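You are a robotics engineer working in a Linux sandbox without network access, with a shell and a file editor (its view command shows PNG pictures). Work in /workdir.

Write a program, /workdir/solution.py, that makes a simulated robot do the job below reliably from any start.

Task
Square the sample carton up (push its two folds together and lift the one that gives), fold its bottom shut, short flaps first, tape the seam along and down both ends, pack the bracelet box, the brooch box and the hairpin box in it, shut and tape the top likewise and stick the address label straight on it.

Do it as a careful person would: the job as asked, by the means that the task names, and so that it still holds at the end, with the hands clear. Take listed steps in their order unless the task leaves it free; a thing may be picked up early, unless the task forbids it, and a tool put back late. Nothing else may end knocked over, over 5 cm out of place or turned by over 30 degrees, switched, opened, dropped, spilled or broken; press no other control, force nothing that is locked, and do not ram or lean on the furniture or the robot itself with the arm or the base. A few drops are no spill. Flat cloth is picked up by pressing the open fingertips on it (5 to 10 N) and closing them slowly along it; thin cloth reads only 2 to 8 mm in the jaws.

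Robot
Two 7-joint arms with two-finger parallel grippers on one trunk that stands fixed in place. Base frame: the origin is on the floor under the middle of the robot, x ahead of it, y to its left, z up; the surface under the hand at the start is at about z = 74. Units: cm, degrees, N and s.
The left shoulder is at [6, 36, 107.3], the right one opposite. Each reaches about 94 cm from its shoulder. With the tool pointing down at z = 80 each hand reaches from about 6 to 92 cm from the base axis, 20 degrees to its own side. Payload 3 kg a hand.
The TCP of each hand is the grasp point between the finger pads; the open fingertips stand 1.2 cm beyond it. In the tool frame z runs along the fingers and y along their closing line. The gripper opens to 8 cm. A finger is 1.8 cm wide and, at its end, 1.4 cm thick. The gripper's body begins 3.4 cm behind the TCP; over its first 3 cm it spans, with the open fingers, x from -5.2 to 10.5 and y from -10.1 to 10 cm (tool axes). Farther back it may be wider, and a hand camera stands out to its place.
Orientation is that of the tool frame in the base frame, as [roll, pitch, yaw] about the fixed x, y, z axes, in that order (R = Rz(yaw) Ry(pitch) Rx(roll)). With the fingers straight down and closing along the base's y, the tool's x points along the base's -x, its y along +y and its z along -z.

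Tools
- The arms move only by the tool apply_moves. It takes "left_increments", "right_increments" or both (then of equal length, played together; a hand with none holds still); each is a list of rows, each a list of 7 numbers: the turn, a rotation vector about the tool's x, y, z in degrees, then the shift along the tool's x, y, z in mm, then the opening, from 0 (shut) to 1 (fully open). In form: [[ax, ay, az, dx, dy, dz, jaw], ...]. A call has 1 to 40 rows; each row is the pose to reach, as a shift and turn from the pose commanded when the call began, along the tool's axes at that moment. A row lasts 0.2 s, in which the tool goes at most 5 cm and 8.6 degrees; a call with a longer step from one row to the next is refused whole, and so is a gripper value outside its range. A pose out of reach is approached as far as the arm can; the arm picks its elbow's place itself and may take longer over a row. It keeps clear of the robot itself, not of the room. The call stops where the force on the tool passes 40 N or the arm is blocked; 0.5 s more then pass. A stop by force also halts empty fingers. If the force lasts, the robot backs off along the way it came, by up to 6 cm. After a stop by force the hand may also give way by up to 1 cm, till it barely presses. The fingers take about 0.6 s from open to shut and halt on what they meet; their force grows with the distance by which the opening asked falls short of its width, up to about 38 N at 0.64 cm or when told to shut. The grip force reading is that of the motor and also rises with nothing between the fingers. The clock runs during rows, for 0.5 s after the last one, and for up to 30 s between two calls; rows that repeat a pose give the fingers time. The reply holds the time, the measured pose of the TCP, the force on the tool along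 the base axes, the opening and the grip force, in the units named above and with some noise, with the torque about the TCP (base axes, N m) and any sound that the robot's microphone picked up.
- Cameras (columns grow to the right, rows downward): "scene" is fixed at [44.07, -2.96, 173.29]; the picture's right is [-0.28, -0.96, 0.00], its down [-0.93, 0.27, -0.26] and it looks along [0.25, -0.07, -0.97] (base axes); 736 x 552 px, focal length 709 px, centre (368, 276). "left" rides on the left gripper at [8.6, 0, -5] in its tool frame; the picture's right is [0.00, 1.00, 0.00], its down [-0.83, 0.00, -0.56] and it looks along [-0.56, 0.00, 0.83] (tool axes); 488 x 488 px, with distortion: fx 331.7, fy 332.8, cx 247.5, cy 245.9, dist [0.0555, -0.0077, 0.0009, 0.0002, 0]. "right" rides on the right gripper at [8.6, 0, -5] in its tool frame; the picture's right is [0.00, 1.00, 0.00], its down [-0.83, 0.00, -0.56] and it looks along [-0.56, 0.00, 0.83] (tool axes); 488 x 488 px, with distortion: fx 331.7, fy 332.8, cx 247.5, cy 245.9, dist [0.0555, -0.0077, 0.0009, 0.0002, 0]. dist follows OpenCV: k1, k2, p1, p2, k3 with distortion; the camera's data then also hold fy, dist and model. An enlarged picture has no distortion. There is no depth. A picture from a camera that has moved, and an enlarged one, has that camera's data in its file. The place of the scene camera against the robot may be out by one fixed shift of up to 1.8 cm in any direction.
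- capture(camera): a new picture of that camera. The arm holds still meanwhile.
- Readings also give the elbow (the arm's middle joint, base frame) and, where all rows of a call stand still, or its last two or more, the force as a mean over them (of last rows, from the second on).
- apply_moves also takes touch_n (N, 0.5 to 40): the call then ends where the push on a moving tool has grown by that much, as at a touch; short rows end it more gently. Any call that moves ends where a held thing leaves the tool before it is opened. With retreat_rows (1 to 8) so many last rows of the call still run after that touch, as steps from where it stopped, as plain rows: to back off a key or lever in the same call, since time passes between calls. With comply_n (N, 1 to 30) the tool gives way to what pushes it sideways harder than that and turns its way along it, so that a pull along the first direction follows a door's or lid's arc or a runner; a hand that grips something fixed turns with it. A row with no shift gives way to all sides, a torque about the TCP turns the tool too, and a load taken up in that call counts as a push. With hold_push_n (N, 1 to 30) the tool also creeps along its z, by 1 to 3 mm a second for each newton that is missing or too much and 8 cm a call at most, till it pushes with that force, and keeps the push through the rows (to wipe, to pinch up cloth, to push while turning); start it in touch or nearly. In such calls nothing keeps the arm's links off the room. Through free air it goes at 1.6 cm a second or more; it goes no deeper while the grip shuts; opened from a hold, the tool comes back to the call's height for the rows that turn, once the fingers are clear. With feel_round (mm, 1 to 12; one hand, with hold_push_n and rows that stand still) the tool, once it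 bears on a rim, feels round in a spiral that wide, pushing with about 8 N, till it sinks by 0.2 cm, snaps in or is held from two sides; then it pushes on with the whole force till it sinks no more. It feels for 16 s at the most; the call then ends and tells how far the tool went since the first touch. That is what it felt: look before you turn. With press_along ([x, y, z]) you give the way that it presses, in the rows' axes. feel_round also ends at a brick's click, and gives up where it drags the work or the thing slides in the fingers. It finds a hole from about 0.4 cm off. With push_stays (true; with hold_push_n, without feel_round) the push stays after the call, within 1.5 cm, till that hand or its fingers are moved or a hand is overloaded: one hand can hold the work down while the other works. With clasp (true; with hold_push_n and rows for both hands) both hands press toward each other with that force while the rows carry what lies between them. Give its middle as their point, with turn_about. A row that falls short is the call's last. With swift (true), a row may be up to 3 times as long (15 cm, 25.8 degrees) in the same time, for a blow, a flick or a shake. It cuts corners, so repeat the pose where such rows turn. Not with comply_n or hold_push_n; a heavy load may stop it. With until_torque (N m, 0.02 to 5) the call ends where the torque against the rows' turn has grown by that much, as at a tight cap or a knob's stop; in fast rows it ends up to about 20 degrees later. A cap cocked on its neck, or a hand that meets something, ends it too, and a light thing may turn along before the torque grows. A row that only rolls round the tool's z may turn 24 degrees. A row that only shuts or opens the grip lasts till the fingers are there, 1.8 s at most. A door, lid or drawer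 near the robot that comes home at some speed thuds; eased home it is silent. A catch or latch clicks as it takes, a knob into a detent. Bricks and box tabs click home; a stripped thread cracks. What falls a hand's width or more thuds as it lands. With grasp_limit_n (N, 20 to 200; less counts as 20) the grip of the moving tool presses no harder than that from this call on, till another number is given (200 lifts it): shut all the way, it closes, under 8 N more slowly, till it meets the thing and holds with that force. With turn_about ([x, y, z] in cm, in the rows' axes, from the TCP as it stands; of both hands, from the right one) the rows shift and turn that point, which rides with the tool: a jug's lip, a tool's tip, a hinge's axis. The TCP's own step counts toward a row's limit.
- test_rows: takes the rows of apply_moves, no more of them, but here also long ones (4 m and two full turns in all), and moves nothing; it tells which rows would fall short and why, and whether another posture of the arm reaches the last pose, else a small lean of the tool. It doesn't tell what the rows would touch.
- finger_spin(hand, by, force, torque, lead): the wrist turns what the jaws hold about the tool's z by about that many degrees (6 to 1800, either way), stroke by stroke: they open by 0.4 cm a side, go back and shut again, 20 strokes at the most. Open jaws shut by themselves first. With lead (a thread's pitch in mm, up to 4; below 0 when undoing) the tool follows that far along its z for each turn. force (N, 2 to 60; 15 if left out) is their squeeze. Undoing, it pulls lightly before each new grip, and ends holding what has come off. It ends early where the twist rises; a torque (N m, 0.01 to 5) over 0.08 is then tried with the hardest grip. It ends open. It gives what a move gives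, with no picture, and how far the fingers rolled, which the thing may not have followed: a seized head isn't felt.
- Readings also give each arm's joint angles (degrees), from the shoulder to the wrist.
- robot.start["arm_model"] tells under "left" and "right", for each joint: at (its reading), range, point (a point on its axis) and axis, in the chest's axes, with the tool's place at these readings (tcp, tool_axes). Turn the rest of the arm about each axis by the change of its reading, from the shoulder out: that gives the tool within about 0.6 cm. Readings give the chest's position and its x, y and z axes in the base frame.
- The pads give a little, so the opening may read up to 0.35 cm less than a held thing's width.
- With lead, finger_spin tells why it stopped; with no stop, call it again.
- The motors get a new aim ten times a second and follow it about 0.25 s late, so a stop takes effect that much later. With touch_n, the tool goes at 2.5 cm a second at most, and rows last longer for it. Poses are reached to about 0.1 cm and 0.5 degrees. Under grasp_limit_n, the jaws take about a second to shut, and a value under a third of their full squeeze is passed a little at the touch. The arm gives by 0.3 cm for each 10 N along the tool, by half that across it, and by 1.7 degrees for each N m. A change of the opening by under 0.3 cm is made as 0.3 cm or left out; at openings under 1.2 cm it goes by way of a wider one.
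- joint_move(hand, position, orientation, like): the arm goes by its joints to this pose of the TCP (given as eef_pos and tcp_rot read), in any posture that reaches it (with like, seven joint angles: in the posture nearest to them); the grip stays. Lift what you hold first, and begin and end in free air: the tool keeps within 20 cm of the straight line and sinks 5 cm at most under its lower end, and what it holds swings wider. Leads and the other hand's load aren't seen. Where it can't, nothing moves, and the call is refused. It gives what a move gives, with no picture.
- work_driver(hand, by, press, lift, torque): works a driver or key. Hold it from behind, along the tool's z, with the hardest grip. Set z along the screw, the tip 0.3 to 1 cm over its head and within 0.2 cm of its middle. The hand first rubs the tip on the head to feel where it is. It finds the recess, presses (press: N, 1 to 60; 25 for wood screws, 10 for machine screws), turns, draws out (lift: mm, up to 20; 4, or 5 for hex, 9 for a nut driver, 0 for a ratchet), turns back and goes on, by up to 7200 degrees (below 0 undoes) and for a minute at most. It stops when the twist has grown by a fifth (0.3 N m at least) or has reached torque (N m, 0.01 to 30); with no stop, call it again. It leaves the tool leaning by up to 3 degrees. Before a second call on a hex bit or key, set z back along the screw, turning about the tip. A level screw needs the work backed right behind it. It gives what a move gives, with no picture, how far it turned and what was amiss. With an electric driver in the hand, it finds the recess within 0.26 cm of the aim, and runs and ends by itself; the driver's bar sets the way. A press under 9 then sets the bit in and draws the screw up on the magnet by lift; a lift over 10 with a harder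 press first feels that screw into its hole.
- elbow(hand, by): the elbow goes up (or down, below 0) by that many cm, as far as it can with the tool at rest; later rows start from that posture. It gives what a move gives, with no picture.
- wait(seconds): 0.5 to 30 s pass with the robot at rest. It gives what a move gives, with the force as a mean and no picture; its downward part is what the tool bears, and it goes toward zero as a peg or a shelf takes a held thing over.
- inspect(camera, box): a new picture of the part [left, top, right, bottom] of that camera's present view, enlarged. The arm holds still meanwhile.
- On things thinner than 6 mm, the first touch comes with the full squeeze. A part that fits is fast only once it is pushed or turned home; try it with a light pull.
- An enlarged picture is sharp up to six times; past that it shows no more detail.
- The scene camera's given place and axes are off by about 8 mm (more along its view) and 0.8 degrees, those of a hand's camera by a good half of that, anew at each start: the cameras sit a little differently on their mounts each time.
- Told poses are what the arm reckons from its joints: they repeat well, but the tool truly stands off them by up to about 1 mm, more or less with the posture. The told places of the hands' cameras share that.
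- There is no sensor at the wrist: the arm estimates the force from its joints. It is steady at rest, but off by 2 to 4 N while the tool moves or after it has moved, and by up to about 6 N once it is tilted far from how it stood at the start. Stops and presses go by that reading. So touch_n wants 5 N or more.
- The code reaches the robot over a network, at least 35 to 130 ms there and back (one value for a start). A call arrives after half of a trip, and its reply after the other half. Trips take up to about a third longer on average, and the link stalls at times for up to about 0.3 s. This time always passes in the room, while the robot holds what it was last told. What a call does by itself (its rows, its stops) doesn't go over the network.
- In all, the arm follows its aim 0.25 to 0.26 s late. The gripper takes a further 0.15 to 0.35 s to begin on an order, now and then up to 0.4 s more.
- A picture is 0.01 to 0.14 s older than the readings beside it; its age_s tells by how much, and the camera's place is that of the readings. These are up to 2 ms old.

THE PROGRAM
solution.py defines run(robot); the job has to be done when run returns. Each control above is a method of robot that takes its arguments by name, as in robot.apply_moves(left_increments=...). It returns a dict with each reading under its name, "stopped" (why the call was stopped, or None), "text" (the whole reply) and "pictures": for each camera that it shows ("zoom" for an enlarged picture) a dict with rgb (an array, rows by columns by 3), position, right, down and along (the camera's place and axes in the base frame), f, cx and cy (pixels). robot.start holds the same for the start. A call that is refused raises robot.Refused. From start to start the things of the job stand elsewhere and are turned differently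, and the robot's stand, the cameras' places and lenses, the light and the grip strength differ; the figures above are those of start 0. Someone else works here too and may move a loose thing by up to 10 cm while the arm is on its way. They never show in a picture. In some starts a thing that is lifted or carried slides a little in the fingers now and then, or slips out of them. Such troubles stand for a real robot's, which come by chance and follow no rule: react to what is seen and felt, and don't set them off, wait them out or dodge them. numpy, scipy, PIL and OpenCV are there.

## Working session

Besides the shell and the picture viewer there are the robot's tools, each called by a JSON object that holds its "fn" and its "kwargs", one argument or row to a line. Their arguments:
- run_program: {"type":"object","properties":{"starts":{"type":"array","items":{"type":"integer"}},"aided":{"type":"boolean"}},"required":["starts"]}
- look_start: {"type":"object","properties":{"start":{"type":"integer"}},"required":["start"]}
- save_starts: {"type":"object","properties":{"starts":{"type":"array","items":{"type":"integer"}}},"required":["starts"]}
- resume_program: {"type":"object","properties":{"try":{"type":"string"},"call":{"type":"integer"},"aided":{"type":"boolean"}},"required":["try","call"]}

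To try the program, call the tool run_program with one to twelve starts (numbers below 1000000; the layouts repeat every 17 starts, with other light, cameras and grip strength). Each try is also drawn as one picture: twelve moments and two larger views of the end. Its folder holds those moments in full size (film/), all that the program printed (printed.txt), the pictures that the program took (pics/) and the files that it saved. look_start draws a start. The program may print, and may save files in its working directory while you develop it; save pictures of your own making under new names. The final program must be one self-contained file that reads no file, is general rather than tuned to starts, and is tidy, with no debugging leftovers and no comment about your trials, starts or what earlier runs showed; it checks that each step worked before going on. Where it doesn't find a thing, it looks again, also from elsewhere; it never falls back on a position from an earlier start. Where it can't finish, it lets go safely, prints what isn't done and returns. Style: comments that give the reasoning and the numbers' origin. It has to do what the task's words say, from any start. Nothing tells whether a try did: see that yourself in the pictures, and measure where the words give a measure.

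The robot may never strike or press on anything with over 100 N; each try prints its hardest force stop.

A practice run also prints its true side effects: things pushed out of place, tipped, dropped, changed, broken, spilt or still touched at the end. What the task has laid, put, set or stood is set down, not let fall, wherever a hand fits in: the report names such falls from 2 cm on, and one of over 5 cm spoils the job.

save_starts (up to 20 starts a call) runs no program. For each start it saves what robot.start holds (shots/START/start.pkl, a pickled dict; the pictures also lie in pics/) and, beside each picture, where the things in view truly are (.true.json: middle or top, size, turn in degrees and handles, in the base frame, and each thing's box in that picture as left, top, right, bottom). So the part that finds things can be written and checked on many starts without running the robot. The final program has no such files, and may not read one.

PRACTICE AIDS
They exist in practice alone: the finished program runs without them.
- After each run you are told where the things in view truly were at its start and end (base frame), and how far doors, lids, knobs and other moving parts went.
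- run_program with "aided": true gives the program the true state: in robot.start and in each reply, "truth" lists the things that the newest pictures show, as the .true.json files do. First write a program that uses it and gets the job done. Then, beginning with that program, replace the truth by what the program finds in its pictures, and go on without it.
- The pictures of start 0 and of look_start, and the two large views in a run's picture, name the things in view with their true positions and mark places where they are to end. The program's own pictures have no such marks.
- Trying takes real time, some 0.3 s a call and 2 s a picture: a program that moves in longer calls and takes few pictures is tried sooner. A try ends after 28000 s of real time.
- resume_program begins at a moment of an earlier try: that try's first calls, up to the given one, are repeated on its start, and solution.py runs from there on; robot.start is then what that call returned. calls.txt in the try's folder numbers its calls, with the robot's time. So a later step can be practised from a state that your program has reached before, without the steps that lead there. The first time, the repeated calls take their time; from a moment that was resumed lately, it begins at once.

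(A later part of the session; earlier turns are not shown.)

```bash
cd /workdir; cat src/c_eyes.py
```

```text
# ---------------------------------------------------------------- pictures

@dataclass
class Camera:
    """What is learnt about a hand's camera: its mount's error, in its own axes, and the table's tint as it sees it."""
    mount: Pose = field(default_factory=lambda: lying_at((0, 0, 0), 0))
    wood: np.ndarray = field(default_factory=lambda: vec(0.17, -0.3))


class View:
    """An undistorted picture from a hand's camera, with the camera's calibrated pose."""

    def __init__(self, picture, hand, tool_pose, camera):
        self.hand, self.tool, self.camera = hand, tool_pose, camera
        self.focal, self.centre = vec(picture['f'], picture.get('fy', picture['f'])), vec(picture['cx'], picture['cy'])
        K = np.array([[self.focal[0], 0, self.centre[0]], [0, self.focal[1], self.centre[1]], [0, 0, 1]])
        self.size = picture['rgb'].shape[1::-1]
        maps = cv2.initUndistortRectifyMap(K, vec(*picture.get('dist', [0] * 5)), None, K, self.size, cv2.CV_32FC1)
        self.rgb = cv2.remap(picture['rgb'], *maps, cv2.INTER_CUBIC, borderMode=cv2.BORDER_REPLICATE).astype(np.float32)
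        axes = Rotation.from_matrix(np.column_stack([picture[axis] for axis in ('right', 'down', 'along')]))
        self.told = Pose(vec(*picture['position']), axes.as_matrix())
        # Pixels that show the room, and not the picture's rim or the hand's own fingers.
        usable = cv2.remap(np.ones(self.size[::-1], np.uint8), *maps, cv2.INTER_NEAREST)
        self.filled = cv2.erode(usable, np.ones((5, 5)), borderValue=0).astype(np.float32)
        for side in (-1, 1):
            finger = [(x, side * (tool_pose.gap / 2 + y), z) for x in (-1.1, 1.1)
                      for y, z in ((-0.1, 1.3), (1.6, 1.3), (0, -4.5), (3.4, -4.5))]
            cv2.fillConvexPoly(usable, cv2.convexHull(self.project(tool_pose.place(finger)).astype(np.int32)), 0)
        self.usable = cv2.erode(usable, np.ones((9, 9)), borderValue=0).astype(np.float32)
        red, green, blue = np.log(self.rgb + 8).transpose(2, 0, 1)
        self.shades = np.dstack([(red + green + blue) / 3, red - green, blue - green])
        self.cue_maps = {}

    @property
    def pose(self):
        return self.told @ self.camera.mount

    def of_fingers(self):
        """The same picture with the fingers in it, from the camera's told place in the tool's axes."""
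        view = copy.copy(self)
        view.told, view.camera, view.usable, view.cue_maps = self.tool.inverse() @ self.told, Camera(), self.filled, {}
        return view

    def colours(self):
        """For each pixel, the nearest colour of the palette."""
        tint = cv2.GaussianBlur(self.shades, (0, 0), 1)[..., 1:] - self.camera.wood
        return np.argmin([((tint - colour) ** 2) @ (1, 0.4) for colour in PALETTE.values()], axis=0)

    def shows(self, colour):
        shown = self.colours == list(PALETTE).index(colour)
        if colour == 'white':       # the grey floor has the same tint, but is darker than the table
            shown &= self.shades[..., 0] > np.median(self.shades[..., 0])
        return shown.astype(np.float32)

    def cues(self, blur, colour):
        """For each pixel its edge, as a vector at twice the angle of the edge's normal, and the share of a colour.

        Twice the angle makes an edge count the same whichever side is the darker. The vector is nearly
        1 long on the crest of any clear edge, so that no single strong edge outweighs the rest.
        """
        if (blur, colour) not in self.cue_maps:
            smooth = cv2.GaussianBlur(self.shades, (0, 0), blur) * np.float32([1, 2, 1.3])
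            dx, dy = (cv2.Sobel(smooth, -1, *way) * (blur / 8) for way in ((1, 0), (0, 1)))
            edge = np.dstack([(dx * dx - dy * dy).sum(axis=2), 2 * (dx * dy).sum(axis=2)])
            strength = np.sqrt(np.linalg.norm(edge, axis=2)) + 1e-6
            crest = cv2.dilate(strength, np.ones((2 * round(1.5 * blur) + 1,) * 2))
            cues = np.dstack([edge / (strength * (crest + 0.04))[..., None], cv2.GaussianBlur(self.shows(colour), (0, 0), blur)])
            self.cue_maps[blur, colour] = cues * self.usable[..., None]
        return self.cue_maps[blur, colour]

    def project(self, points):
        pose = self.pose
        local = (points - pose.p) @ pose.R
        return local[..., :2] / np.maximum(local[..., 2:], 0.5) * self.focal + self.centre

    def on_plane(self, pixels, z):
        """Where these pixels' rays meet the level plane at height z."""
        pose, flat = self.pose, (np.asarray(pixels) - self.centre) / self.focal
        rays = np.concatenate([flat, np.ones_like(flat[..., :1])], axis=-1) @ pose.R.T
        return pose.p + rays * (z - pose.p[2]) / np.minimum(rays[..., 2:], -1e-3)

    @staticmethod
    def read(image, pixels):
        """An image's values at pixels given in an array of rows by columns."""
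        return cv2.remap(image, np.clip(pixels, -9, 9999).astype(np.float32), None, cv2.INTER_LINEAR)

    def sees(self, pixels):
        return self.read(self.usable, pixels) > 0.5


class Plan:
    """A level grid over the table, onto which views are laid."""

    def __init__(self, z, step, low=(15, -110), high=(115, 60)):
        x, y = np.meshgrid(np.arange(low[0], high[0], step), np.arange(low[1], high[1], step), indexing='ij')
        self.points, self.step = np.dstack([x, y, np.full_like(x, z)]), step

    def lay(self, view, image, farthest=75):
        """The image on this grid, and where the view covers it."""
        pixels = view.project(self.points)
        near = np.linalg.norm(self.points - view.pose.p, axis=2) < farthest
        return view.read(image, pixels), view.sees(pixels) & near


class Overlay:
    """A shape laid over views. It scores how well the shape would fit them with slightly other parameters."""

    def __init__(self, views, shape_of, values, blur):
        def points_of(shape):
            return np.vstack([np.mean(shape.strokes(), axis=0), shape.spots])
        self.values, shape = values, shape_of(values)
        points, (starts, ends) = points_of(shape), shape.strokes()
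        # The points at the present values, then how they move with each parameter.
        motion = np.array([points] + [(points_of(shape_of(values + step)) - points) / 0.1 for step in 0.1 * np.eye(len(values))])
        self.layers, self.length = [], 1e-6
        for view in views:
            pose = view.pose
            seen = view.sees(view.project(points)[None])[0] & ~shape.hides(points, pose.p)
            if seen.sum() < 5:
                continue
            du, dv = (view.project(ends) - view.project(starts)).T
            length = np.hypot(du, dv) + 1e-9
            weights = np.zeros((len(points), 3))
            weights[:len(starts), :2] = np.column_stack([dv * dv - du * du, -2 * du * dv]) / length[:, None]
            self.length += length[seen[:len(starts)]].sum()
            weights[len(starts):, 2] = 0.5 * length[seen[:len(starts)]].sum() / max(len(shape.spots), 1)
            local = motion[:, seen] @ pose.R
            local[0] -= pose.p @ pose.R
            pixels = max(1.0, round(blur * view.focal[0] / np.median(local[0, :, 2])))
            self.layers.append((view, view.cues(pixels, shape.colour), local.astype(np.float32), weights[seen].astype(np.float32)))

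    def scores(self, trials):
        """For each trial: the length in pixels that lies on the pictures' edges, and the like for the colour."""
        offsets = np.column_stack([np.ones(len(trials)), trials - self.values]).astype(np.float32)
        total = np.zeros((len(trials), 3))
        for view, cues, local, weights in self.layers:
            at = np.tensordot(offsets, local, 1)
            pixels = at[..., :2] / np.maximum(at[..., 2:], 0.5) * np.float32(view.focal) + np.float32(view.centre)
            total += np.einsum('tpc,pc->tc', view.read(cues, pixels), weights)
        return np.column_stack([total[:, 0] + total[:, 1], total[:, 2]])


@dataclass
class Fit:
    values: np.ndarray
    score: float
    edges: float        # the share of the shape's visible edges that the pictures bear out
    colour: float       # the share of its spots that have its colour


def fit(views, shape_of, starts, spread, keep=4):
    """The parameters, within `spread` of one of the starts, at which a shape fits the views best.

    Trials strewn over blurred pictures give a few candidates; each is then narrowed down on ever sharper ones.
    """
    random, spread = np.random.default_rng(0), np.asarray(spread, float)
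    candidates = []
    for start in starts:
        overlay = Overlay(views, shape_of, np.asarray(start, float), 0.6)
        # Things are mostly where they were expected, so half of the trials stay near the start.
        reach = np.repeat([1, 0.25], 3000 // max(2, len(starts)))[:, None] * spread
        trials = start + reach * random.uniform(-1, 1, reach.shape)
        candidates += zip(overlay.scores(trials).sum(axis=1), trials)
    candidates, fits = [values for _, values in sorted(candidates, key=lambda c: -c[0])], []
    while candidates and len(fits) < keep:
        values = candidates[0]
        candidates = [other for other in candidates[:200] if np.abs((other - values) / spread).max() > 0.3]
        for blur in (0.6, 0.25, 0.08):
            overlay = Overlay(views, shape_of, values, blur)
            # A step moves the shape's points by about as much as the pictures are blurred.
            lever = np.max([np.linalg.norm(local[1:], axis=2).max(axis=1) for *_, local, _ in overlay.layers] or [1], axis=0)
            scatter = np.diag(np.minimum((blur + 0.1) / (lever + 1e-6), spread / 2) ** 2) * 2
            for _ in range(7):
                trials = random.multivariate_normal(values, scatter, 120)
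                best = trials[np.argsort(-overlay.scores(trials).sum(axis=1))[:15]]
                scatter = 0.4 * scatter + 0.6 * (best - values).T @ (best - values) / len(best)
                values = best.mean(axis=0)
        overlay = Overlay(views, shape_of, values, 0.08)
        edges, colour = overlay.scores(values[None])[0]
        fits.append(Fit(values, edges + colour - 0.15 * overlay.length, edges / overlay.length, 2 * colour / overlay.length))
    return max(fits, key=lambda f: f.score)


class Eyes:
    def __init__(self, arms):
        self.arms = arms
        self.cameras = {hand: Camera() for hand in HANDS}
        self.table = None       # the convex hull of what has been seen of it

    def look(self, *hands):
        return [View(self.arms.call('capture', camera=hand)['pictures'][hand], hand, self.arms.pose(hand), self.cameras[hand])
                for hand in hands]

    # ------------------------------------------------------------ calibration

    def learn_wood(self, views):
        """Before the robot there is mostly bare table and the flat carton. Wood is the tint that explains most of both."""
        plan = Plan(TABLE, 2, (42, -75), (78, 18))
        for hand, camera in self.cameras.items():
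            laid = [plan.lay(view, cv2.blur(view.shades, (15, 15))) for view in views if view.hand == hand]
            tints = np.vstack([shades[seen][:, 1:] for shades, seen in laid])
            wood, card = ((np.abs(tints - tints[:, None] - PALETTE[colour]) < slack).all(axis=2)
                          for colour, slack in (('wood', (0.015, 0.04)), ('card', (0.04, 0.09))))
            camera.wood = tints[wood[(wood.sum(axis=1) + 0.6 * card.sum(axis=1)).argmax()]].mean(axis=0)

    def grain_matches(self, views, reach):
        """Pairs of pixels in two views that show the same spot of the table's grain."""
        plan, half = Plan(TABLE, 0.15), 16
        far = half + round(reach / plan.step)
        laid = []
        for view in views:
            shades, seen = plan.lay(view, view.shades, 60)
            grain = cv2.GaussianBlur(shades[..., 0], (0, 0), 0.8) - cv2.GaussianBlur(shades[..., 0], (0, 0), 5)
            # Only bare wood is at the table's height. The flat carton is redder by 0.09 or more.
            bare = (np.abs(cv2.blur(shades, (12, 12))[..., 1:] - view.camera.wood) < (0.05, 0.15)).all(axis=2)
            laid.append((view, grain, cv2.erode((seen & bare).astype(np.uint8), np.ones((2 * half + 5,) * 2))))
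        matches = []
        for (one, grain, seen), (two, other, also) in itertools.combinations(laid, 2):
            pairs = []
            for i, j in np.argwhere((seen & also)[far:-far:16, far:-far:16]) * 16 + far:
                likeness = cv2.matchTemplate(other[i - far:i + far + 1, j - far:j + far + 1],
                                             grain[i - half:i + half + 1, j - half:j + half + 1], cv2.TM_CCOEFF_NORMED)
                _, best, _, (col, row) = cv2.minMaxLoc(likeness)
                if best > 0.7 and 0 < min(row, col) and max(row, col) < len(likeness) - 1:
                    peak = [at + (c - a) / (2 * (2 * b - a - c) + 1e-9) for at, (a, b, c) in (
                        (row, likeness[row - 1:row + 2, col]), (col, likeness[row, col - 1:col + 2]))]
                    pairs.append((plan.points[i, j], plan.points[i, j] + vec(*peak, far - half) * plan.step
                                  - (far - half) * plan.step))
            if pairs:
                here, there = np.swapaxes(pairs, 0, 1)
                matches.append((one, one.project(here), two, two.project(there)))
        return matches

    def calibrate(self, views):
        """Correct each camera's mount: the fingers show how it is shifted, the table's grain how it is turned."""
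        tcp = {}        # in the camera's axes: where the TCP should be, and where the picture has it
        for hand in HANDS:
            own = [view.of_fingers() for view in views if view.hand == hand]
            shift = self.accept(f'the {hand} fingers', fit(own, lambda p: FINGERS.at(lying_at(p, 0)), [0 * X], (1.3, 1, 1.5)), 0.25)
            tcp[hand] = own[0].told.inverse().place([0 * X, shift])

        def misfit(turns):
            for hand, turn in zip(HANDS, turns.reshape(2, 3)):
                R = Rotation.from_rotvec(turn, degrees=True).as_matrix()
                self.cameras[hand].mount = Pose(tcp[hand][0] - R @ tcp[hand][1], R)
            gaps = [(one.on_plane(here, TABLE) - two.on_plane(there, TABLE))[:, :2] for one, here, two, there in matches]
            return np.concatenate(gaps + [0.05 * turns.reshape(3, 2)]).ravel()
        turns, matches = np.zeros(6), []
        misfit(turns)
        self.learn_wood(views)
        # A degree on either mount adds up to 2 cm on the table.
        for reach, scale in ((2.1, 0.3), (0.8, 0.06)):
            matches = self.grain_matches(views, reach)
            turns = least_squares(misfit, turns, loss='cauchy', f_scale=scale).x
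        misfit(turns)
        for hand in HANDS:
            agreeing = sum((np.linalg.norm(one.on_plane(here, TABLE) - two.on_plane(there, TABLE), axis=1) < 0.25).sum()
                           for one, here, two, there in matches if hand in (one.hand, two.hand))
            if agreeing < 40:
                raise Snag(f'the {hand} camera could not be calibrated on the table')

    # ------------------------------------------------------------ finding things

    @staticmethod
    def shares(views, colour, z):
        """A plan at height z and, on it, the share of the views that show this colour."""
        plan = Plan(z, 0.5, (20, -100), (108, 55))
        shown, seen = np.swapaxes([plan.lay(view, view.shows(colour), 90) for view in views], 0, 1)
        return plan, (shown * seen).sum(axis=0) / np.maximum(seen.sum(axis=0), min(2, len(views)))

    def find_table(self, views):
        """The table is the largest area of wood, with the carton on it."""
        (plan, wood), (_, card) = (self.shares(views, colour, TABLE) for colour in ('wood', 'card'))
        parts, _ = ndimage.label(ndimage.binary_opening(ndimage.gaussian_filter(wood + card, 1) > 0.6, iterations=4))
        top = plan.points[parts == np.bincount(parts[parts > 0]).argmax()][:, :2]
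        self.table = ConvexHull(np.vstack([top, self.table.points[self.table.vertices]]) if self.table else top)

    def margin(self, points):
        """How far each point is from the nearest edge of the table; below 0 beyond it."""
        edges = self.table.equations
        return -(points[..., :2] @ edges[:, :2].T + edges[:, 2]).max(axis=-1)

    def accept(self, what, found, edges, colour=-1.0):
        if found.edges < edges or found.colour < colour:
            raise Snag(f'{what} is not to be seen')
        return found.values

    def likeliest(self, what, views, shape_of, searches):
        """Of what the searches find, the one whose edges the views bear out best."""
        def support(candidate):
            overlay = Overlay(views, lambda values: shape_of(candidate), np.zeros(1), 0.08)
            return overlay.scores(np.zeros((1, 1)))[0, 0] / overlay.length
        found = []
        for search in searches:
            with contextlib.suppress(Snag):
                found.append(search())
        if not found:
            raise Snag(f'{what} is not to be seen')
        return max(found, key=support)

    def locate(self, what, views, shape, z, guess=None, mark=0 * X, period=360, least=(0.3, 0.25)):
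        """The pose of a shape that lies level at height z. The search starts from patches of its colour.

        `mark` is the middle of the largest such patch in the shape's axes. Where a thing really lies, it has
        about 1.5 times the `least` shares of edges and colour; elsewhere the edges come to 0.1.
        """
        plan, share = self.shares(views, shape.colour, z + shape.spots[0, 2])
        density = ndimage.gaussian_filter(share, 5) - ndimage.gaussian_filter(share, 16)    # no wide areas
        density *= np.where(self.margin(plan.points) > -6, 1, 0.2)      # the room has all colours
        starts = []
        if guess:
            starts.append((*guess.place(mark)[:2], guess.heading))
            density *= np.linalg.norm(plan.points[..., :2] - starts[0][:2], axis=2) < 18
        for _ in range(1 if guess else 4):
            seed = plan.points.reshape(-1, 3)[density.argmax()]
            density *= np.linalg.norm(plan.points - seed, axis=2) > 12
            # From near by, too little of a long thing shows to tell its ends apart.
            headings = guess.heading + np.arange(-60, 91, 30) if guess else range(0, period, 30)
            starts += [(*seed[:2], heading) for heading in headings]

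        def pose_of(values):
            return lying_at((*values[:2], z), values[2]) @ lying_at(-level(mark), 0)
        pose = pose_of(self.accept(what, fit(views, lambda values: shape.at(pose_of(values)), starts, (4, 4, 18)), *least))
        return lying_at(pose.p, guess.heading + wrap(pose.heading - guess.heading, period)) if guess else pose

    def box(self, name, views, guess=None):
        return self.locate(f'the {name} box', views, box_shape(name), TABLE + BOXES[name][2] / 2, guess, period=180)

    def fallen_box(self, name, views):
        """After a fall a box may also stand on a long side, with its lid facing either way."""
        side = Pose(0 * X, turned(X, 90))
        return self.likeliest(f'the {name} box', views, box_shape(name).at, [
            lambda: self.box(name, views),
            lambda: self.locate('the box', views, box_shape(name, True).at(side), TABLE + BOXES[name][1] / 2) @ side])

    def gun(self, views, guess=None):
        """The gun's pose. It lies on its plate, or as high and as tilted as the guess."""
        guess_pose = guess or lying_at(GUN_LEVEL * Z, 0)
        tilt = Pose(0 * X, turned(Z, -guess_pose.heading) @ guess_pose.R)
        mark = ROLL if on_its_plate(guess_pose) else 0 * X
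        return self.locate('the tape gun', views, GUN.at(tilt), guess_pose.p[2], guess and guess @ tilt.inverse(),
                           tilt.place(mark), least=(0.4, 0.12)) @ tilt

    def rough_guns(self, views):
        """Three poses that put the gun's handle on blue in the views, and its roll and roller on tape."""
        def evidence(*colours):
            # Bare wood rules a point out; behind anything else it may be hidden.
            images = [cv2.GaussianBlur(1.3 * sum(map(view.shows, colours)) - 0.7 * view.shows('wood') - 0.3, (0, 0), 2)
                      * view.usable for view in views]
            return lambda points: sum(view.read(image, view.project(points)) for view, image in zip(views, images))
        blue, tape = evidence('blue'), evidence('blue', 'tape')
        grid = np.vstack([Plan(z, 1.5).points for z in np.arange(TABLE + 1.5, TABLE + 28, 1.5)])
        # The higher a point, the fewer views see it and the likelier it is a blue thing far off in the room.
        likely = blue(grid) - 9 * (self.margin(grid) < -4) - 0.03 * grid[..., 2]
        model = np.vstack([np.linspace(-5 * X, 5 * X, 5), ring(ROLL, 4)[:-1:4], ROLLER])
        random = np.random.default_rng(0)
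        for _ in range(3):
            seed = grid.reshape(-1, 3)[likely.argmax()]
            likely[np.linalg.norm(grid - seed, axis=2) < 9] = -99
            p, R = seed + 3 * random.normal(size=(15000, 3)), Rotation.from_quat(random.normal(size=(15000, 4)))
            for spread in (1.5, 1, 0.7, 0.4, 0.2):
                points = p[:, None] + model @ R.inv().as_matrix()
                scores = (blue(points[:, :5]).mean(axis=1) + tape(points[:, 5:]).mean(axis=1)
                          - 9 * (points[..., 2].min(axis=1) < TABLE))
                best = np.repeat(np.argsort(-scores)[:100], 50)
                shift, turn = spread * random.normal(size=(2, len(best), 3))
                p, R = p[best] + shift, R[best] * Rotation.from_rotvec(turn * (0.3, 0.08, 0.08))
            yield Pose(p[0], R[0].as_matrix())

    def fallen_gun(self, views):
        """After a fall the gun may rest in any way, also on or against another thing."""
        return self.likeliest('the tape gun', views, GUN.at, [lambda: self.gun(views), lambda: self.tumbled_gun(views)])

    def tumbled_gun(self, views):
        """Colours tell where handle and roll are; the edges settle how it is turned about the line between them."""
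        spindle = lying_at(ROLL, heading_of(ROLL))

        def pose_of(values):
            return posed(values[:3], values[3:]) @ spindle.inverse()
        found = max((fit(views, lambda values: GUN.at(pose_of(values)),
                         [(*rough.p, roll, *rough.angles[1:]) for roll in range(0, 360, 30)], (3, 3, 3, 18, 15, 15), keep=6)
                     for rough in (pose @ spindle for pose in self.rough_guns(views))), key=lambda found: found.score)
        # A score of 500 takes two views; in a single one the room can mimic the gun.
        gun = pose_of(self.accept('the tape gun', found, 0.33 if found.score > 500 else 1))
        return lying_at(gun.at_height(GUN_LEVEL).p, gun.heading) if on_its_plate(gun) else gun

    def label(self, views, guess=None):
        return self.locate('the label', views, FED_LABEL, TABLE + FEEDER[2], guess, least=(0.35, 0.3))

    def leaflet(self, views):
        """It stands at the back of the table and faces the robot."""
        starts = list(itertools.product(range(78, 103, 8), range(-48, 1, 8), (-10, 10)))
        x, y, heading = self.accept('the leaflet', fit(
            views, lambda values: LEAFLET.at(lying_at((*values[:2], TABLE), values[2])), starts, (4, 4, 10), keep=8), 0.15)
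        return lying_at((x, y, TABLE), heading)

    def stuck_label(self, views, guess):
        return self.locate('the label on the carton', views, BARE_LABEL, guess.p[2], guess, period=180)

    def lying_carton(self, views, skew):
        k = Carton(0 * X, 0, skew=skew)
        pose = self.locate('the carton', views, k.shape().at(lying_at(-TABLE * Z, 0)), TABLE, mark=7.5 * X, least=(0.2, 0.05))
        return replace(k, c=level(pose.p), heading=pose.heading)

    def stray_carton(self, views, guess, loose, swing):
        """A standing carton that may be anywhere. The search starts where most views show its browns."""
        (plan, *_), shares = zip(*(self.shares(views, colour, TABLE + 5) for colour in ('card', 'print', 'tape')))
        density = ndimage.gaussian_filter(sum(shares) * (self.margin(plan.points) > 0), 10, mode='constant')
        x, y, _ = plan.points.reshape(-1, 3)[density.argmax()]

        def carton_of(values):
            return replace(guess, c=vec(*values[:2], 0), heading=values[2])
        found = fit(views, lambda values: carton_of(values).shape(),
                    [(x, y, guess.heading + off) for off in range(-90, 90, 30)], (6, 6, 15))
        return self.carton(views, carton_of(found.values), loose, swing)

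    def carton(self, views, guess, loose=(), swing=30):
        """Measure the carton's place, and then each loose angle, up to `swing` off the guess, together with the place."""
        k = guess
        for name in (None, *loose):
            def carton_of(values):
                moved = replace(k, c=vec(*values[:2], 0), heading=values[2])
                return moved if not name else replace(moved, skew=values[3]) if name == 'skew' else moved.folded(**{name: values[3]})
            place = (*k.c[:2], k.heading)
            if name:
                angle, slack, least, most = (k.skew, 2, 2, 110) if name == 'skew' else (k.flaps[name], 0.3, -100, 130)
                starts = [(*place, start) for start in np.unique(np.clip(angle + np.arange(-swing, swing + 1, 15), least, most))]
                found = fit(views, lambda values: carton_of(values).shape(), starts, (slack, slack, 2 * slack, 9))
            else:
                found = fit(views, lambda values: carton_of(values).shape(), [place], (11, 11, 15))
            k = carton_of(found.values)
        # Many of the carton's edges are flat joints that hardly show: a true fit comes to 0.25 to 0.45.
        self.accept('the carton', found, 0.17)
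        return k

    def shows_inside(self, name, views, k):
        """Whether a box is in the open carton. A lid has 40 square cm; a third of that must show."""
        plan, share = self.shares(views, name, TABLE + 5)
        inside = (np.abs((plan.points - k.c) @ np.column_stack([k.a, k.n])) < (LONG / 2, WIDE / 2)).all(axis=2)
        return share[inside].sum() * plan.step ** 2 > 13

    @staticmethod
    def tape_gaps(views, k):
        """Where tape is lacking, judged in each hand's view of its own half of the carton.

        Tape is less blue than the card beside it by 0.3 in the shade and by 1.1 on the top.
        """
        gaps = []
        for view in views:
            out = -k.inward(view.hand)
            top = k.c + (k.rim + CARD / 2) * Z
            for part, line in (('on the seam', [top + s * out for s in (1, 5, 9)]),
                               (f'on the {view.hand} end', [top + 11.36 * out - z * Z for z in (1.5, 2.5, 3.5)])):
                middle, beside = (np.median(view.read(view.shades, view.project(
                    np.array(line)[:, None] + across[:, None] * direction(k.heading + k.skew)))[..., 2], axis=1)
                    for across in (np.linspace(-1.5, 1.5, 9), np.r_[-6:-3.5:5j, 3.5:6:5j]))
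                if (middle - beside).max() > -0.17:
                    gaps.append(part)
        return gaps

    def gun_turn(self, view, hand):
        """How far the held gun has turned in the jaws. Only the other hand's camera, facing the nose, tells that."""
        found = fit([view], lambda values: GUN_NOSE.at(hand @ gun_grip(0, values[0]).inverse()), [(0,)], (10,))
        return self.accept("the gun's nose", found, 0.35)[0]

    def gun_slide(self, view, turn):
        """How far the held gun has slid along itself, seen from the hand that holds it."""
        found = fit([view], lambda values: GUN.at(view.tool @ gun_grip(values[0], turn).inverse()), [(0,)], (2.5,))
        return self.accept('the gun in the hand', found, 0.3)[0]
```

```bash
cd /workdir; sed -n 1,480p src/d_job.py
```

```text
# ---------------------------------------------------------------- the job

class Job:
    """The steps. Each looks before it touches and checks what it has done."""

    # With the seam at this heading the right hand can draw the gun along it while the left holds the flaps.
    SEAM = -60
    # With its elbow turned in, the left arm's wrist stays clear of its limits while it pushes on the left end wall.
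    ELBOW_IN = [80, 17, -70, 110, 53, 94, -129]

    def __init__(self, robot):
        self.arms = Arms(robot)
        self.eyes = Eyes(self.arms)
        self.troubles = Snag, robot.Refused
        self.carton = self.gun = self.gun_home = self.label = self.leaflet = None
        self.next_carton = None     # what the step in hand is about to make of the carton
        self.boxes = {}             # those on the table
        self.packed = []
        self.creased, self.taped = set(), set()     # the carton's stages in which that has been done
        self.tape_checked = True
        self.labelled = False
        self.put_down = None        # how to be rid of what a hand holds
        self.flat_place = self.work_place = None
        self.random = np.random.default_rng(0)

    def pick(self, options, merit):
        """One of the options with the most merit. Chance decides among near equals, so that a second try differs."""
        return max(options, key=lambda option: merit(option) + 0.2 * self.random.random())

    # ------------------------------------------------------------ looking round

    def look_round(self, setbacks):
        """Three views from each hand. After a setback they come from other places, and more cover the carton's top and the table's ends."""
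        arms, views = self.arms, []
        shift, turn = ((0, 0), (4, 25), (-4, -20))[setbacks % 3]
        stations = [(50, 36, 114, 0, 16), (60, 46, 110, 90, 0), (66, 30, 108, 155, 0)]
        if setbacks:
            stations = [(55, 22, 122, 90, 0), (50, 42, 114, -100 - turn, 0), (68, 38, 112, -45 - turn, 10)] + stations
        arms.rise(110, *HANDS)
        for x, y, z, yaw, lean in stations:
            # Mirrored about y = -19, the middle of the things' usual spread.
            arms.hop({hand: Pose(vec(x + shift, -19 + side * y, z), tool(X, lean, -direction(-side * (yaw + turn))), OPEN)
                      for hand, side in (('right', -1), ('left', 1))}, 108)
            views += self.eyes.look(*HANDS)
        return views

    def take_stock(self, setbacks):
        """Find all the things afresh."""
        eyes, views = self.eyes, self.look_round(setbacks)
        if not eyes.table:
            eyes.calibrate(views)
        eyes.find_table(views)
        self.gun = (eyes.fallen_gun if setbacks else eyes.gun)(views)
        self.label, self.leaflet = eyes.label(views), eyes.leaflet(views)
        self.find_carton(views)
        if self.boxes and self.carton.stage == 'upright':
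            self.note_packed(self.boxes, self.view_carton())
        self.boxes = {name: (eyes.fallen_box if setbacks else eyes.box)(name, views) for name in BOXES if name not in self.packed}
        if self.carton.stage == 'lying':
            # The flat carton and the right hand beside it need 25.5 cm from the gun; farther right than
            # y = -26 the left hand would not reach. The standing carton keeps 8 cm to the left of that.
            y = max(self.gun.place(GUN.strokes()[0])[:, 1].max() + 25.5, -26)
            self.flat_place, self.work_place = vec(57, y, 0), vec(55, np.clip(y + 8, -15, -10), 0)

    def find_carton(self, views):
        """Of the states that the carton may be in, take the one that fits best."""
        eyes = self.eyes
        searches = [functools.partial(search, views, k, () if k.stage in self.taped else k.loose, 120)
                    for k in (self.carton, self.next_carton) if k for search in (eyes.carton, eyes.stray_carton)]
        if not self.taped:
            searches += [functools.partial(eyes.lying_carton, views, skew) for skew in (2, 20)[:1 + len(searches)]]
        self.carton, self.next_carton = eyes.likeliest('the carton', views, Carton.shape, searches), None

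    def view_carton(self, *loose, hands=HANDS, apart=13):
        """Look at the carton from beyond its ends and measure its place and the angles named as loose."""
        k = self.carton
        z = max(104, k.height + 16)
        goals = {'right': Pose(k.c + apart * k.a + z * Z, upright(k.a), OPEN),
                 'left': Pose(k.c - apart * k.a + z * Z, upright(-k.a), OPEN)}
        self.arms.hop({hand: goal for hand, goal in goals.items() if hand in hands}, z)
        views = self.eyes.look(*hands)
        self.carton, self.next_carton = self.eyes.carton(views, k, loose), None
        return views

    # ------------------------------------------------------------ gift boxes

    def fixtures(self):
        """The feeder with the label's overhang, and the leaflet's front."""
        return [(self.label @ lying_at((1.3, 0, -FEEDER[2] / 2), 0), FEEDER + 2.6 * X),
                (self.leaflet @ PANEL @ lying_at(-5 * Z, 0), (28.2, 42, 10))]

    def open_carton_block(self, c, heading):
        """The upright carton with its long flaps spread."""
        return (lying_at(c + (TABLE + 8.7) * Z, heading), vec(LONG + 1, WIDE + 2 * FLAP + 1, 17.4))

    def work_blocks(self):
        """The room near the table that the carton, the hands and the gun will sweep."""
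        blocks = [patch(self.work_place, self.SEAM, 24, 32), patch(self.work_place, self.SEAM, 50, 8)]
        if self.carton.stage == 'lying':
            blocks += [patch(pose.p, pose.heading, 37, 24.6) for pose in self.drag_way()]
            blocks += [patch(self.flat_place, -90, 48, 24.6), patch(self.flat_place, -90, 61, 4)]    # hands, camera
        return blocks

    @staticmethod
    def box_outline(name, box):
        return box.place(spots(0 * X, *BOXES[name][:2], 5))

    def obstacles(self, name):
        """What stands in the way of a hand that takes this box."""
        blocks = self.fixtures() + [(box, BOXES[other]) for other, box in self.boxes.items() if other != name]
        if self.carton.stage == 'upright':
            blocks.append(self.open_carton_block(self.carton.c, self.carton.heading))
        return blocks

    def solids(self, but=None):
        """Everything on the table, as blocks."""
        gun = [(self.gun @ pose, size) for pose, size in (HANDLE, GUN_BODY) if but != 'gun']
        boxes = [(box, BOXES[name]) for name, box in self.boxes.items() if name != but]
        return self.fixtures() + gun + boxes + (self.carton.solids() if but != 'carton' else [])

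    @staticmethod
    def box_grip(name, end, inset, lean, depth):
        """A hand's pose in the box's axes: `inset` from one end, leaning toward the other, tips `depth` below the lid."""
        length, width, height = BOXES[name]
        return Pose(vec(end * (inset - length / 2), 0, height / 2 + TIP - depth), tool(end * X, lean, end * X),
                    min(OPEN, width + 2.4))

    def room_for(self, hand, pose, blocks):
        arms = self.arms
        return min(clearance(arms.outline(hand, pose), blocks), arms.spare_reach(hand, pose),
                   1 + arms.spare_roll(hand, pose) / 15)

    def packing_grips(self, name):
        """The hand's body is wider than the carton, so the TCP stays 6 cm over its floor.

        The two boxes that go on the floor are held by one end and hang aslant, so that their other end
        reaches down to it. The bracelet box goes on top of them and is held level.
        """
        inset, lean, depth = (4.0, 0, 1.9) if name == 'bracelet' else (1.3, 20, 1.2)
        return [self.box_grip(name, end, inset, lean, depth) for end in (1, -1)]

    def parking_grips(self, name):
        return [self.box_grip(name, end, BOXES[name][0] / 2 + off, lean, 1.9)
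                for lean, off in ((0, 0), (15, 0), (0, -2), (0, 2), (25, 0)) for end in (1, -1)]

    def spot_quality(self, name, box, work):
        """Room left, in cm, for a box that waits here until it is packed."""
        outline = self.box_outline(name, box)
        others = self.obstacles(name)
        room = min(clearance(outline, work), self.eyes.margin(outline).min() - 1, clearance(outline, others) - 2)
        if room > -3:
            others.append(self.open_carton_block(self.work_place, self.SEAM))
            room = min(room, max(self.room_for('left', box @ grip, others) for grip in self.packing_grips(name)))
        return room

    def boxes_in_the_way(self):
        work = self.work_blocks()
        return [name for name, box in self.boxes.items() if self.spot_quality(name, box, work) < 0.5]

    def clear_workplace(self):
        """Move a gift box out of the room that the work on the carton needs."""
        name = max(self.boxes_in_the_way(), key=lambda name: self.boxes[name].p[1])
        work, blocks = self.work_blocks(), self.obstacles(name)

        def choose(box):
            # The left hand does it if it can; the right one only gets a box part of the way.
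            return max(((min(self.room_for(hand, box @ grip, blocks), enough), hand, grip)
                        for hand, enough in (('left', 1.5), ('right', 0.5)) for grip in self.parking_grips(name)), key=first)

        def merit(spot):
            # Up to 2 cm of room count; beyond that, spots far out on the left leave most for the next box.
            return (min(self.spot_quality(name, spot, work), 2) + 3 * min(self.room_for(hand, spot @ grip, blocks) - 1, 0)
                    + 0.02 * spot.p[1] - 1e-4 * angle_between(spot.R, self.boxes[name].R))
        hand, grip = self.take_box(name, choose)
        spot = max((lying_at((x, y, self.boxes[name].p[2]), heading) for x in range(40, 82, 2)
                    for y in range(0, 44 if hand == 'left' else 22, 2) for heading in range(0, 360, 45)), key=merit)
        self.set_box(hand, name, grip, spot)
        self.boxes[name] = self.eyes.box(name, self.eyes.look(hand), spot)

    def slide(self, hand, way, z):
        """Press the fingertips on something whose top is at about height z and draw it along the table."""
        arms = self.arms
        arms.go(hand, way[0] + 4 * Z)
        if arms.go(hand, way[0] + 0.8 * Z, step=0.5, touch_n=12):
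            raise Snag(f'something is in the way of the {hand} hand')
        if not arms.go(hand, way[0].at_height(z + TIP - 0.8), step=0.12, touch_n=6):
            raise Snag('there is nothing under the fingertips')
        arms.shift(hand, -0.25 * Z)      # 8 N, at the arm's 0.3 cm per 10 N
        sunk = (arms.aim[hand].p[2] - way[0].p[2]) * Z
        arms.go(hand, [pose + sunk for pose in way[1:]], step=1, turn=2)
        arms.shift(hand, 5 * Z)

    def nudge(self, point, shift, blocks, gap=0.6):
        """Slide a thing by this point of its top, with the hand and in the way that has most room."""
        options = [(hand, Pose(point + TIP * Z, tool(direction(yaw), lean, direction(yaw)), gap))
                   for lean in (0, 15, -15, -25, 30, 45) for hand in HANDS for yaw in range(0, 360, 20)]

        def merit(option):
            hand, pose = option
            return min(3, *(self.room_for(hand, pose + d, blocks) for d in (0, shift))) + pose.R[2, 2] * -2
        hand, pose = self.pick(options, merit)
        self.arms.give_way(OTHER[hand], point)
        self.arms.hop({hand: pose + 8 * Z}, max(102, self.carton.height + 14))
        self.slide(hand, [pose, pose + shift], point[2])

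    def free_box(self, name, choose):
        """Slide a box by its lid away from what leaves the hand no room to grasp it."""
        box, blocks = self.boxes[name], self.obstacles(name)
        near = blocks + [(pose + 1 * Z, size) for pose, size in self.carton.shape().blocks]

        def merit(shift):
            outlines = np.vstack([self.box_outline(name, box + t * shift) for t in (0.5, 1)])
            return min(choose(box + shift)[0], 1.5, 2 + 3 * clearance(outlines, near), self.eyes.margin(outlines).min())
        shift = max((d * direction(heading) for d in (4, 7, 10) for heading in range(0, 360, 30)), key=merit)
        self.nudge(box.p + BOXES[name][2] / 2 * Z, shift, blocks)
        self.boxes[name] = box + shift

    def boxes_on_edge(self):
        return [name for name, box in self.boxes.items() if box.R[2, 2] < 0.5]

    def tip_box(self):
        """Draw a box that stands on a long side over by its upper edge, as one tips a book."""
        name = self.boxes_on_edge()[0]
        box, blocks, (_, width, height) = self.boxes[name], self.solids(but=name), BOXES[name]
        out = self.pick([box.R[:, 2], -box.R[:, 2]], lambda out: min(
            1, clearance((box + width * out).place(spots(0 * X, BOXES[name][0], 0)), blocks) / 3,
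            self.eyes.margin(box.p + width * out) / 5))
        # The fingertips follow its arc to 50 degrees; it falls over by itself past 35.
        self.nudge(box.p + width / 2 * Z + (height / 2 + 0.2) * out, width * sind(50) * out - 0.8 * Z, blocks)
        self.take_stock(1)

    def close_in(self, hand, name, grip):
        """Come down over a box, looking at it on the way. False if it turns out to lie elsewhere."""
        for height in (11, 3.5):
            was = self.boxes[name]
            self.arms.go(hand, was @ grip + height * Z, settle=2)
            box = self.boxes[name] = self.eyes.box(name, self.eyes.look(hand), was)
            if np.linalg.norm(box.p - was.p) > 1 or angle_between(box.R, was.R) > 10:
                return False
        return True

    def take_box(self, name, choose):
        """Look at a box from above and grasp it as `choose` says (room to spare, hand, grip)."""
        arms = self.arms
        for attempt in range(5):
            if choose(self.boxes[name])[0] < 0.4 and attempt < 2:
                self.free_box(name, choose)
            _, hand, grip = choose(self.boxes[name])
            pose = self.boxes[name] @ grip
            high = max(102, self.carton.height + 14)
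            if np.linalg.norm(level(arms.aim[hand].p - pose.p)) > 12 or angle_between(arms.aim[hand].R, pose.R) > 30:
                if self.carton.stage != 'upright' or np.linalg.norm(level(arms.aim[OTHER[hand]].p - pose.p)) < 30:
                    arms.park(OTHER[hand])
                arms.hop({hand: pose.at_height(high)}, high)
            if self.close_in(hand, name, grip) and not arms.go(hand, self.boxes[name] @ grip, step=0.2, touch_n=8):
                # Told to shut, the jaws would strike the card; an opening 0.7 cm under its width squeezes with 17 N.
                width = BOXES[name][1]
                arms.grip(hand, width - 0.7, grasp_limit_n=20)
                if abs(arms.width(hand) - width) < 0.45:
                    self.put_down = functools.partial(self.set_box, hand, name, grip, self.boxes[name])
                    return hand, grip
                arms.grip(hand, grip.gap)
            arms.go(hand, arms.aim[hand].at_height(pose.p[2] + 11))
        raise Snag(f'could not grasp the {name} box')

    def carry_box(self, hand, name, grip, goal):
        self.arms.carry(hand, goal + 3 * Z, grip.inverse().place(box_shape(name).strokes()[0]), self.solids(but=name))

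    def set_box(self, hand, name, grip, spot):
        arms, pose = self.arms, spot @ grip
        self.carry_box(hand, name, grip, pose)
        arms.go(hand, pose.opened(None) + 2 * Z)
        arms.go(hand, pose.opened(None) + (-0.3 * Z), step=0.25, touch_n=6)
        self.put_down = None
        arms.grip(hand, pose.gap)
        arms.go(hand, pose + 11 * Z, settle=2)

    def pack(self):
        """Brooch and hairpin box go side by side on the floor, the bracelet box across them.

        So all stay about 1 cm clear of the short flaps, which swing down past level when they are creased.
        """
        arms = self.arms
        # The TCP's place along a and n, its height, and the camera's heading from a.
        places = {'brooch': (1.9, -2.0, 80.8, 194), 'hairpin': (-2.9, 2.4, 80.8, 10), 'bracelet': (0, 1.25, 81.0, -90)}
        name = next(name for name in places if name not in self.packed)
        along, across, z, turn = places[name]

        def choose(box):
            return max(((self.room_for('left', box @ grip, self.obstacles(name)), 'left', grip)
                        for grip in self.packing_grips(name)), key=first)

        def goal():
            k = self.carton
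            return Pose(k.c + along * k.a + across * k.n + z * Z, upright(direction(k.heading + turn)))
        self.view_carton(hands=['right'], apart=24)
        _, grip = self.take_box(name, choose)
        self.carry_box('left', name, grip, goal())
        self.carton = self.eyes.carton(self.eyes.look(*HANDS), self.carton)
        arms.go('left', [goal().at_height(arms.aim['left'].p[2]), goal() + 4 * Z], step=2)
        if arms.go('left', goal(), step=0.4, touch_n=8) and arms.pose('left').p[2] > z + 1.5:
            raise Snag(f'the {name} box does not go into the carton')
        self.put_down = None
        arms.grip('left', BOXES[name][1] + 0.5)
        arms.go('left', goal().at_height(100), settle=2)
        self.note_packed([name], self.eyes.look('left'))
        if name not in self.packed:
            raise Snag(f'the {name} box is not in the carton')

    def note_packed(self, names, views):
        self.packed += [name for name in names if self.eyes.shows_inside(name, views, self.carton)]
        self.boxes = {name: box for name, box in self.boxes.items() if name not in self.packed}

    # ------------------------------------------------------------ setting the carton up

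    def drag_way(self):
        """Poses of the flat carton on a way to its place that passes gun, feeder and leaflet."""
        k = self.carton
        start, change = vec(*k.c[:2], k.heading), vec(*(self.flat_place - k.c)[:2], wrap(-90 - k.heading))
        things = np.vstack([self.gun.place(GUN.strokes()[0]), self.label.place(FED_LABEL.strokes()[0]),
                            self.leaflet.place(np.linspace(-21 * Y, 21 * Y, 22))])

        def way(via):
            shares = np.vstack([np.linspace((0, 0, 0), via, 5), np.linspace(via, (1, 1, 1), 5)[1:]])
            return [lying_at((x, y, 0), heading) for x, y, heading in start + shares * change]

        def merit(via):
            room = min(clearance(things, [patch(pose.p, pose.heading, 37, 24.6) for pose in way(via)]), 1.5)
            return room - 0.1 * np.linalg.norm(np.subtract(via, 0.5))
        return way(max(itertools.product((0, 0.5, 1, 1.2), (0, 0.5, 1), (0, 0.5, 1)), key=merit))

    def drag_flat(self):
        """Slide the flat carton, under two fingertips, to where both hands reach its folds."""
        arms = self.arms
        arms.park('left')
        for attempt in range(7):
            k = self.carton
            arms.hop({'right': Pose(k.c - 6 * X + 104 * Z, upright(-X), OPEN)}, 104)
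            k = self.carton = self.eyes.carton(self.eyes.look('right'), k)
            if self.lies_in_place(1.5, 4) or self.boxes_in_the_way():
                return
            # The wrist takes 70 degrees in one go, half of them to either side.
            way = [pose for pose in self.drag_way() if abs(wrap(pose.heading - k.heading)) < 71]
            turn = wrap(way[-1].heading - k.heading)
            touch = Pose(3 * X + (k.height + TIP) * Z, upright(-direction(-turn / 2 - k.heading)))
            self.slide('right', [pose @ touch for pose in way], TABLE + 1.2)
            self.carton = replace(k, c=way[-1].p, heading=way[-1].heading)
        raise Snag('the flat carton does not follow the fingers')

    def lies_in_place(self, distance, angle):
        return np.linalg.norm(self.carton.c - self.flat_place) < distance and abs(wrap(self.carton.heading + 90)) < angle

    def open_tube(self):
        """Push the two folds together and lift the right one, which gives, until the creases have taken a set."""
        arms = self.arms
        self.view_carton()
        if not self.lies_in_place(2.5, 7):
            return
        k = self.carton
        h, R = k.a, upright(-k.a)
        # The left fingertips reach down to the table; the right ones meet only the upper layer's edge.
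        def beside(distance, up=0):
            return {'right': Pose(k.c + distance * h + (76 + up) * Z, R, 4.8),
                    'left': Pose(k.c - distance * h + (75.25 + up) * Z, R, 4.8)}
        arms.hop(beside(21.3, 4), 100)
        arms.move(beside(21.3, 0.8), step=1)
        arms.move(beside(21.3), step=0.15)
        if not arms.move(beside(18), step=0.3, touch_n=8):
            raise Snag('the folds are not between the hands')
        fold = level(arms.pose('left').p + arms.pose('right').p) / 2 - 18.5 * h + TABLE * Z

        # A TCP is 0.8 cm from the fold that it touches; 0.8 cm further in, the hands push with 20 N.
        def right(angle, squeeze, up):
            corner = fold + 22 * h + CARD * Z + 15 * (cosd(angle) * h + sind(angle) * Z)
            return Pose(corner + (0.8 - squeeze + CARD * sind(angle)) * h + up * Z, R)

        def left(angle, squeeze, lean):
            back = CARD * sind(angle) + 0.8 * cosd(lean) + 0.9 * sind(lean) - squeeze
            return Pose(fold - back * h + (0.05 + TIP * cosd(lean) + 0.6 * sind(lean)) * Z, tool(h, lean, -h))
        # The wall's angle, the squeeze, the left hand's lean away from the rising wall, the right TCP over its fold.
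        arc = ((2, .8, 0, 1.12), (6, .8, 0, 1.12), (14, .8, 0, 1.1), (22, .4, 0, 1.0), (35, .25, 5, .7),
               (45, .25, 12, .5), (55, .25, 20, .3), (68, .25, 21, .3))
        for part, step in ((arc[:1], 0.3), (arc[1:], 0.6)):
            arms.move({'right': [right(angle, squeeze, up) for angle, squeeze, _, up in part],
                       'left': [left(angle, squeeze, lean) for angle, squeeze, lean, _ in part]},
                      step=step, turn=2, settle=2)
        arms.go('right', [right(angle, -0.3, 1) for angle in (55, 45, 35, 25)] + [right(20, -2, 1)], step=0.7)
        arms.move({'left': arms.aim['left'] + (10 * Z - 2 * h), 'right': arms.aim['right'] + 10 * Z})
        self.carton = replace(k, c=level(fold) + 18 * h, skew=20)
        self.view_carton('skew')
        if self.carton.skew < 10:
            raise Snag('the carton has not opened')

    def stand_tube(self):
        """Take the upper bottom flap by its edge; the tube then hangs bottom up and is stood on its top flaps."""
        arms, k = self.arms, self.carton
        e = k.n
        # 1 cm right of the tube's middle, so that it hangs level.
        edge = k.c + 1 * k.a - (WALL / 2 + FLAP) * e + (k.height + 0.8) * Z

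        def at(inward, z, lean, gap):
            return Pose(level(edge) + inward * e + z * Z, tool(e, lean, -k.a), gap)
        arms.park('right', high=104)
        arms.hop({'left': at(-2, edge[2], 45, OPEN)}, 100)
        arms.go('left', at(3.3, edge[2], 45, OPEN), step=1)
        arms.go('left', [at(3.3, 84, 55, 4), at(3.0, 87, 60, 1.6)], step=1, turn=3)
        arms.grip('left', 0)
        if not 0.05 < arms.width('left') < 0.8:
            raise Snag('the flap is not between the fingers')
        a, n, skew = direction(self.SEAM), direction(self.SEAM + 90), 28
        goal = Pose(self.work_place + WIDE / 2 * n - 6 * a, upright(-a))
        standing = Carton(self.work_place + WIDE / 2 * (n - direction(self.SEAM + skew)), self.SEAM, 'bottom up', skew)
        self.next_carton, self.put_down = standing, functools.partial(self.lower, 'left')
        arms.go('left', [at(8, 97, 30, None), goal.at_height(101)], step=2, turn=4)
        self.lower('left')
        arms.grip('left', 2)
        arms.shift('left', 7 * Z)
        self.carton = standing
        self.view_carton('skew')

    def lower(self, *hands):
        """Bring the held carton straight down until it stands."""
        arms, self.put_down = self.arms, None
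        drop = min(arms.aim[hand].p[2] for hand in hands) - TABLE - 4
        arms.move({hand: arms.aim[hand] + (-drop * Z) for hand in hands}, step=0.3, touch_n=6)

    def push_short_flap(self, hand, k, aside):
        """Fold a bottom short flap in with open jaws, then stay behind its wall as a fence."""
        m = k.inward(hand)
        hinge = k.c - 11 * m + k.rim * Z

        def at(inward, up, lean):
            return Pose(hinge + aside * k.n + inward * m + up * Z, tool(m, lean, -Z), OPEN)
        self.arms.go(hand, [at(-1.8, -0.5, 48), at(-1.8, 4, 52), at(0.8, 3.6, 62), at(2, 2, 63), at(2, 0.6, 55),
                            at(2, 0.2, 52), at(1.8, -0.3, 48)], step=0.7, turn=3)
        self.arms.wait(4)
        self.arms.go(hand, [at(1.5, 3.5, 50), at(-3, 3, 50), at(-3, -2, 50), at(-1.8, -2, 50)], step=1.5)

    def square_up(self):
        """The right hand holds the far wall by its flap, the left swings the end wall square and a little past.

        The tube would spring back; the first short flap, once it is in, keeps it square.
        """
        arms, was = self.arms, self.carton
        a, n = was.a, was.n
        k = replace(was, c=was.c + WIDE / 2 * (direction(was.heading + was.skew) - n), skew=90)
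        pinch = Pose(k.c + WIDE / 2 * n + 2 * a + (k.height - 1.7) * Z, tool(-a, 25, Z), 2.4)

        def wall(angle, off=0):
            along, normal = -direction(k.heading + angle), direction(k.heading + angle - 90)
            corner = k.c + 7.5 * n - 11 * a
            return Pose(corner + 7.2 * along - (1.8 + off) * normal + (k.rim - 2.2) * Z, tool(normal, 45, -Z), OPEN)
        arms.hop({'left': wall(was.skew, 3.5).at_height(108), 'right': pinch + (5 * Z + 2 * a)}, 110, {'left': self.ELBOW_IN})
        arms.go('right', pinch, step=1)
        arms.grip('right', 0)
        if not 0.05 < arms.width('right') < 0.8:
            raise Snag('the far flap is not between the fingers')
        arms.go('left', wall(was.skew, 3.5))
        arms.go('left', [wall(angle) for angle in np.linspace(was.skew, 108, 9)], step=1, turn=3)
        arms.wait(6)
        arms.go('left', [wall(100), wall(90)], step=1, turn=3)
        self.push_short_flap('left', k, 0.4)
        arms.grip('right', 2.4)
        arms.hop({'right': Pose(k.c + 14.5 * a + k.rim * Z, tool(-a, 48, -Z), OPEN)}, 110)
        self.push_short_flap('right', k, 0)
        arms.move({hand: arms.aim[hand] + (-3 * k.inward(hand)) for hand in HANDS})
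        self.carton = replace(k, skew=87.4).folded(left=65, right=65)
        self.view_carton(*SHORT_FLAPS)

    def stands_in_place(self):
        return np.linalg.norm(self.carton.c - self.work_place) < 3.5 and abs(wrap(self.carton.heading - self.SEAM)) < 6

    def slide_carton(self):
        """Take the standing carton between the hands by its end walls and slide it back to the workplace."""
        arms = self.arms
        self.view_carton()
        k = self.carton
        goal = replace(k, c=self.work_place, heading=self.SEAM)
```

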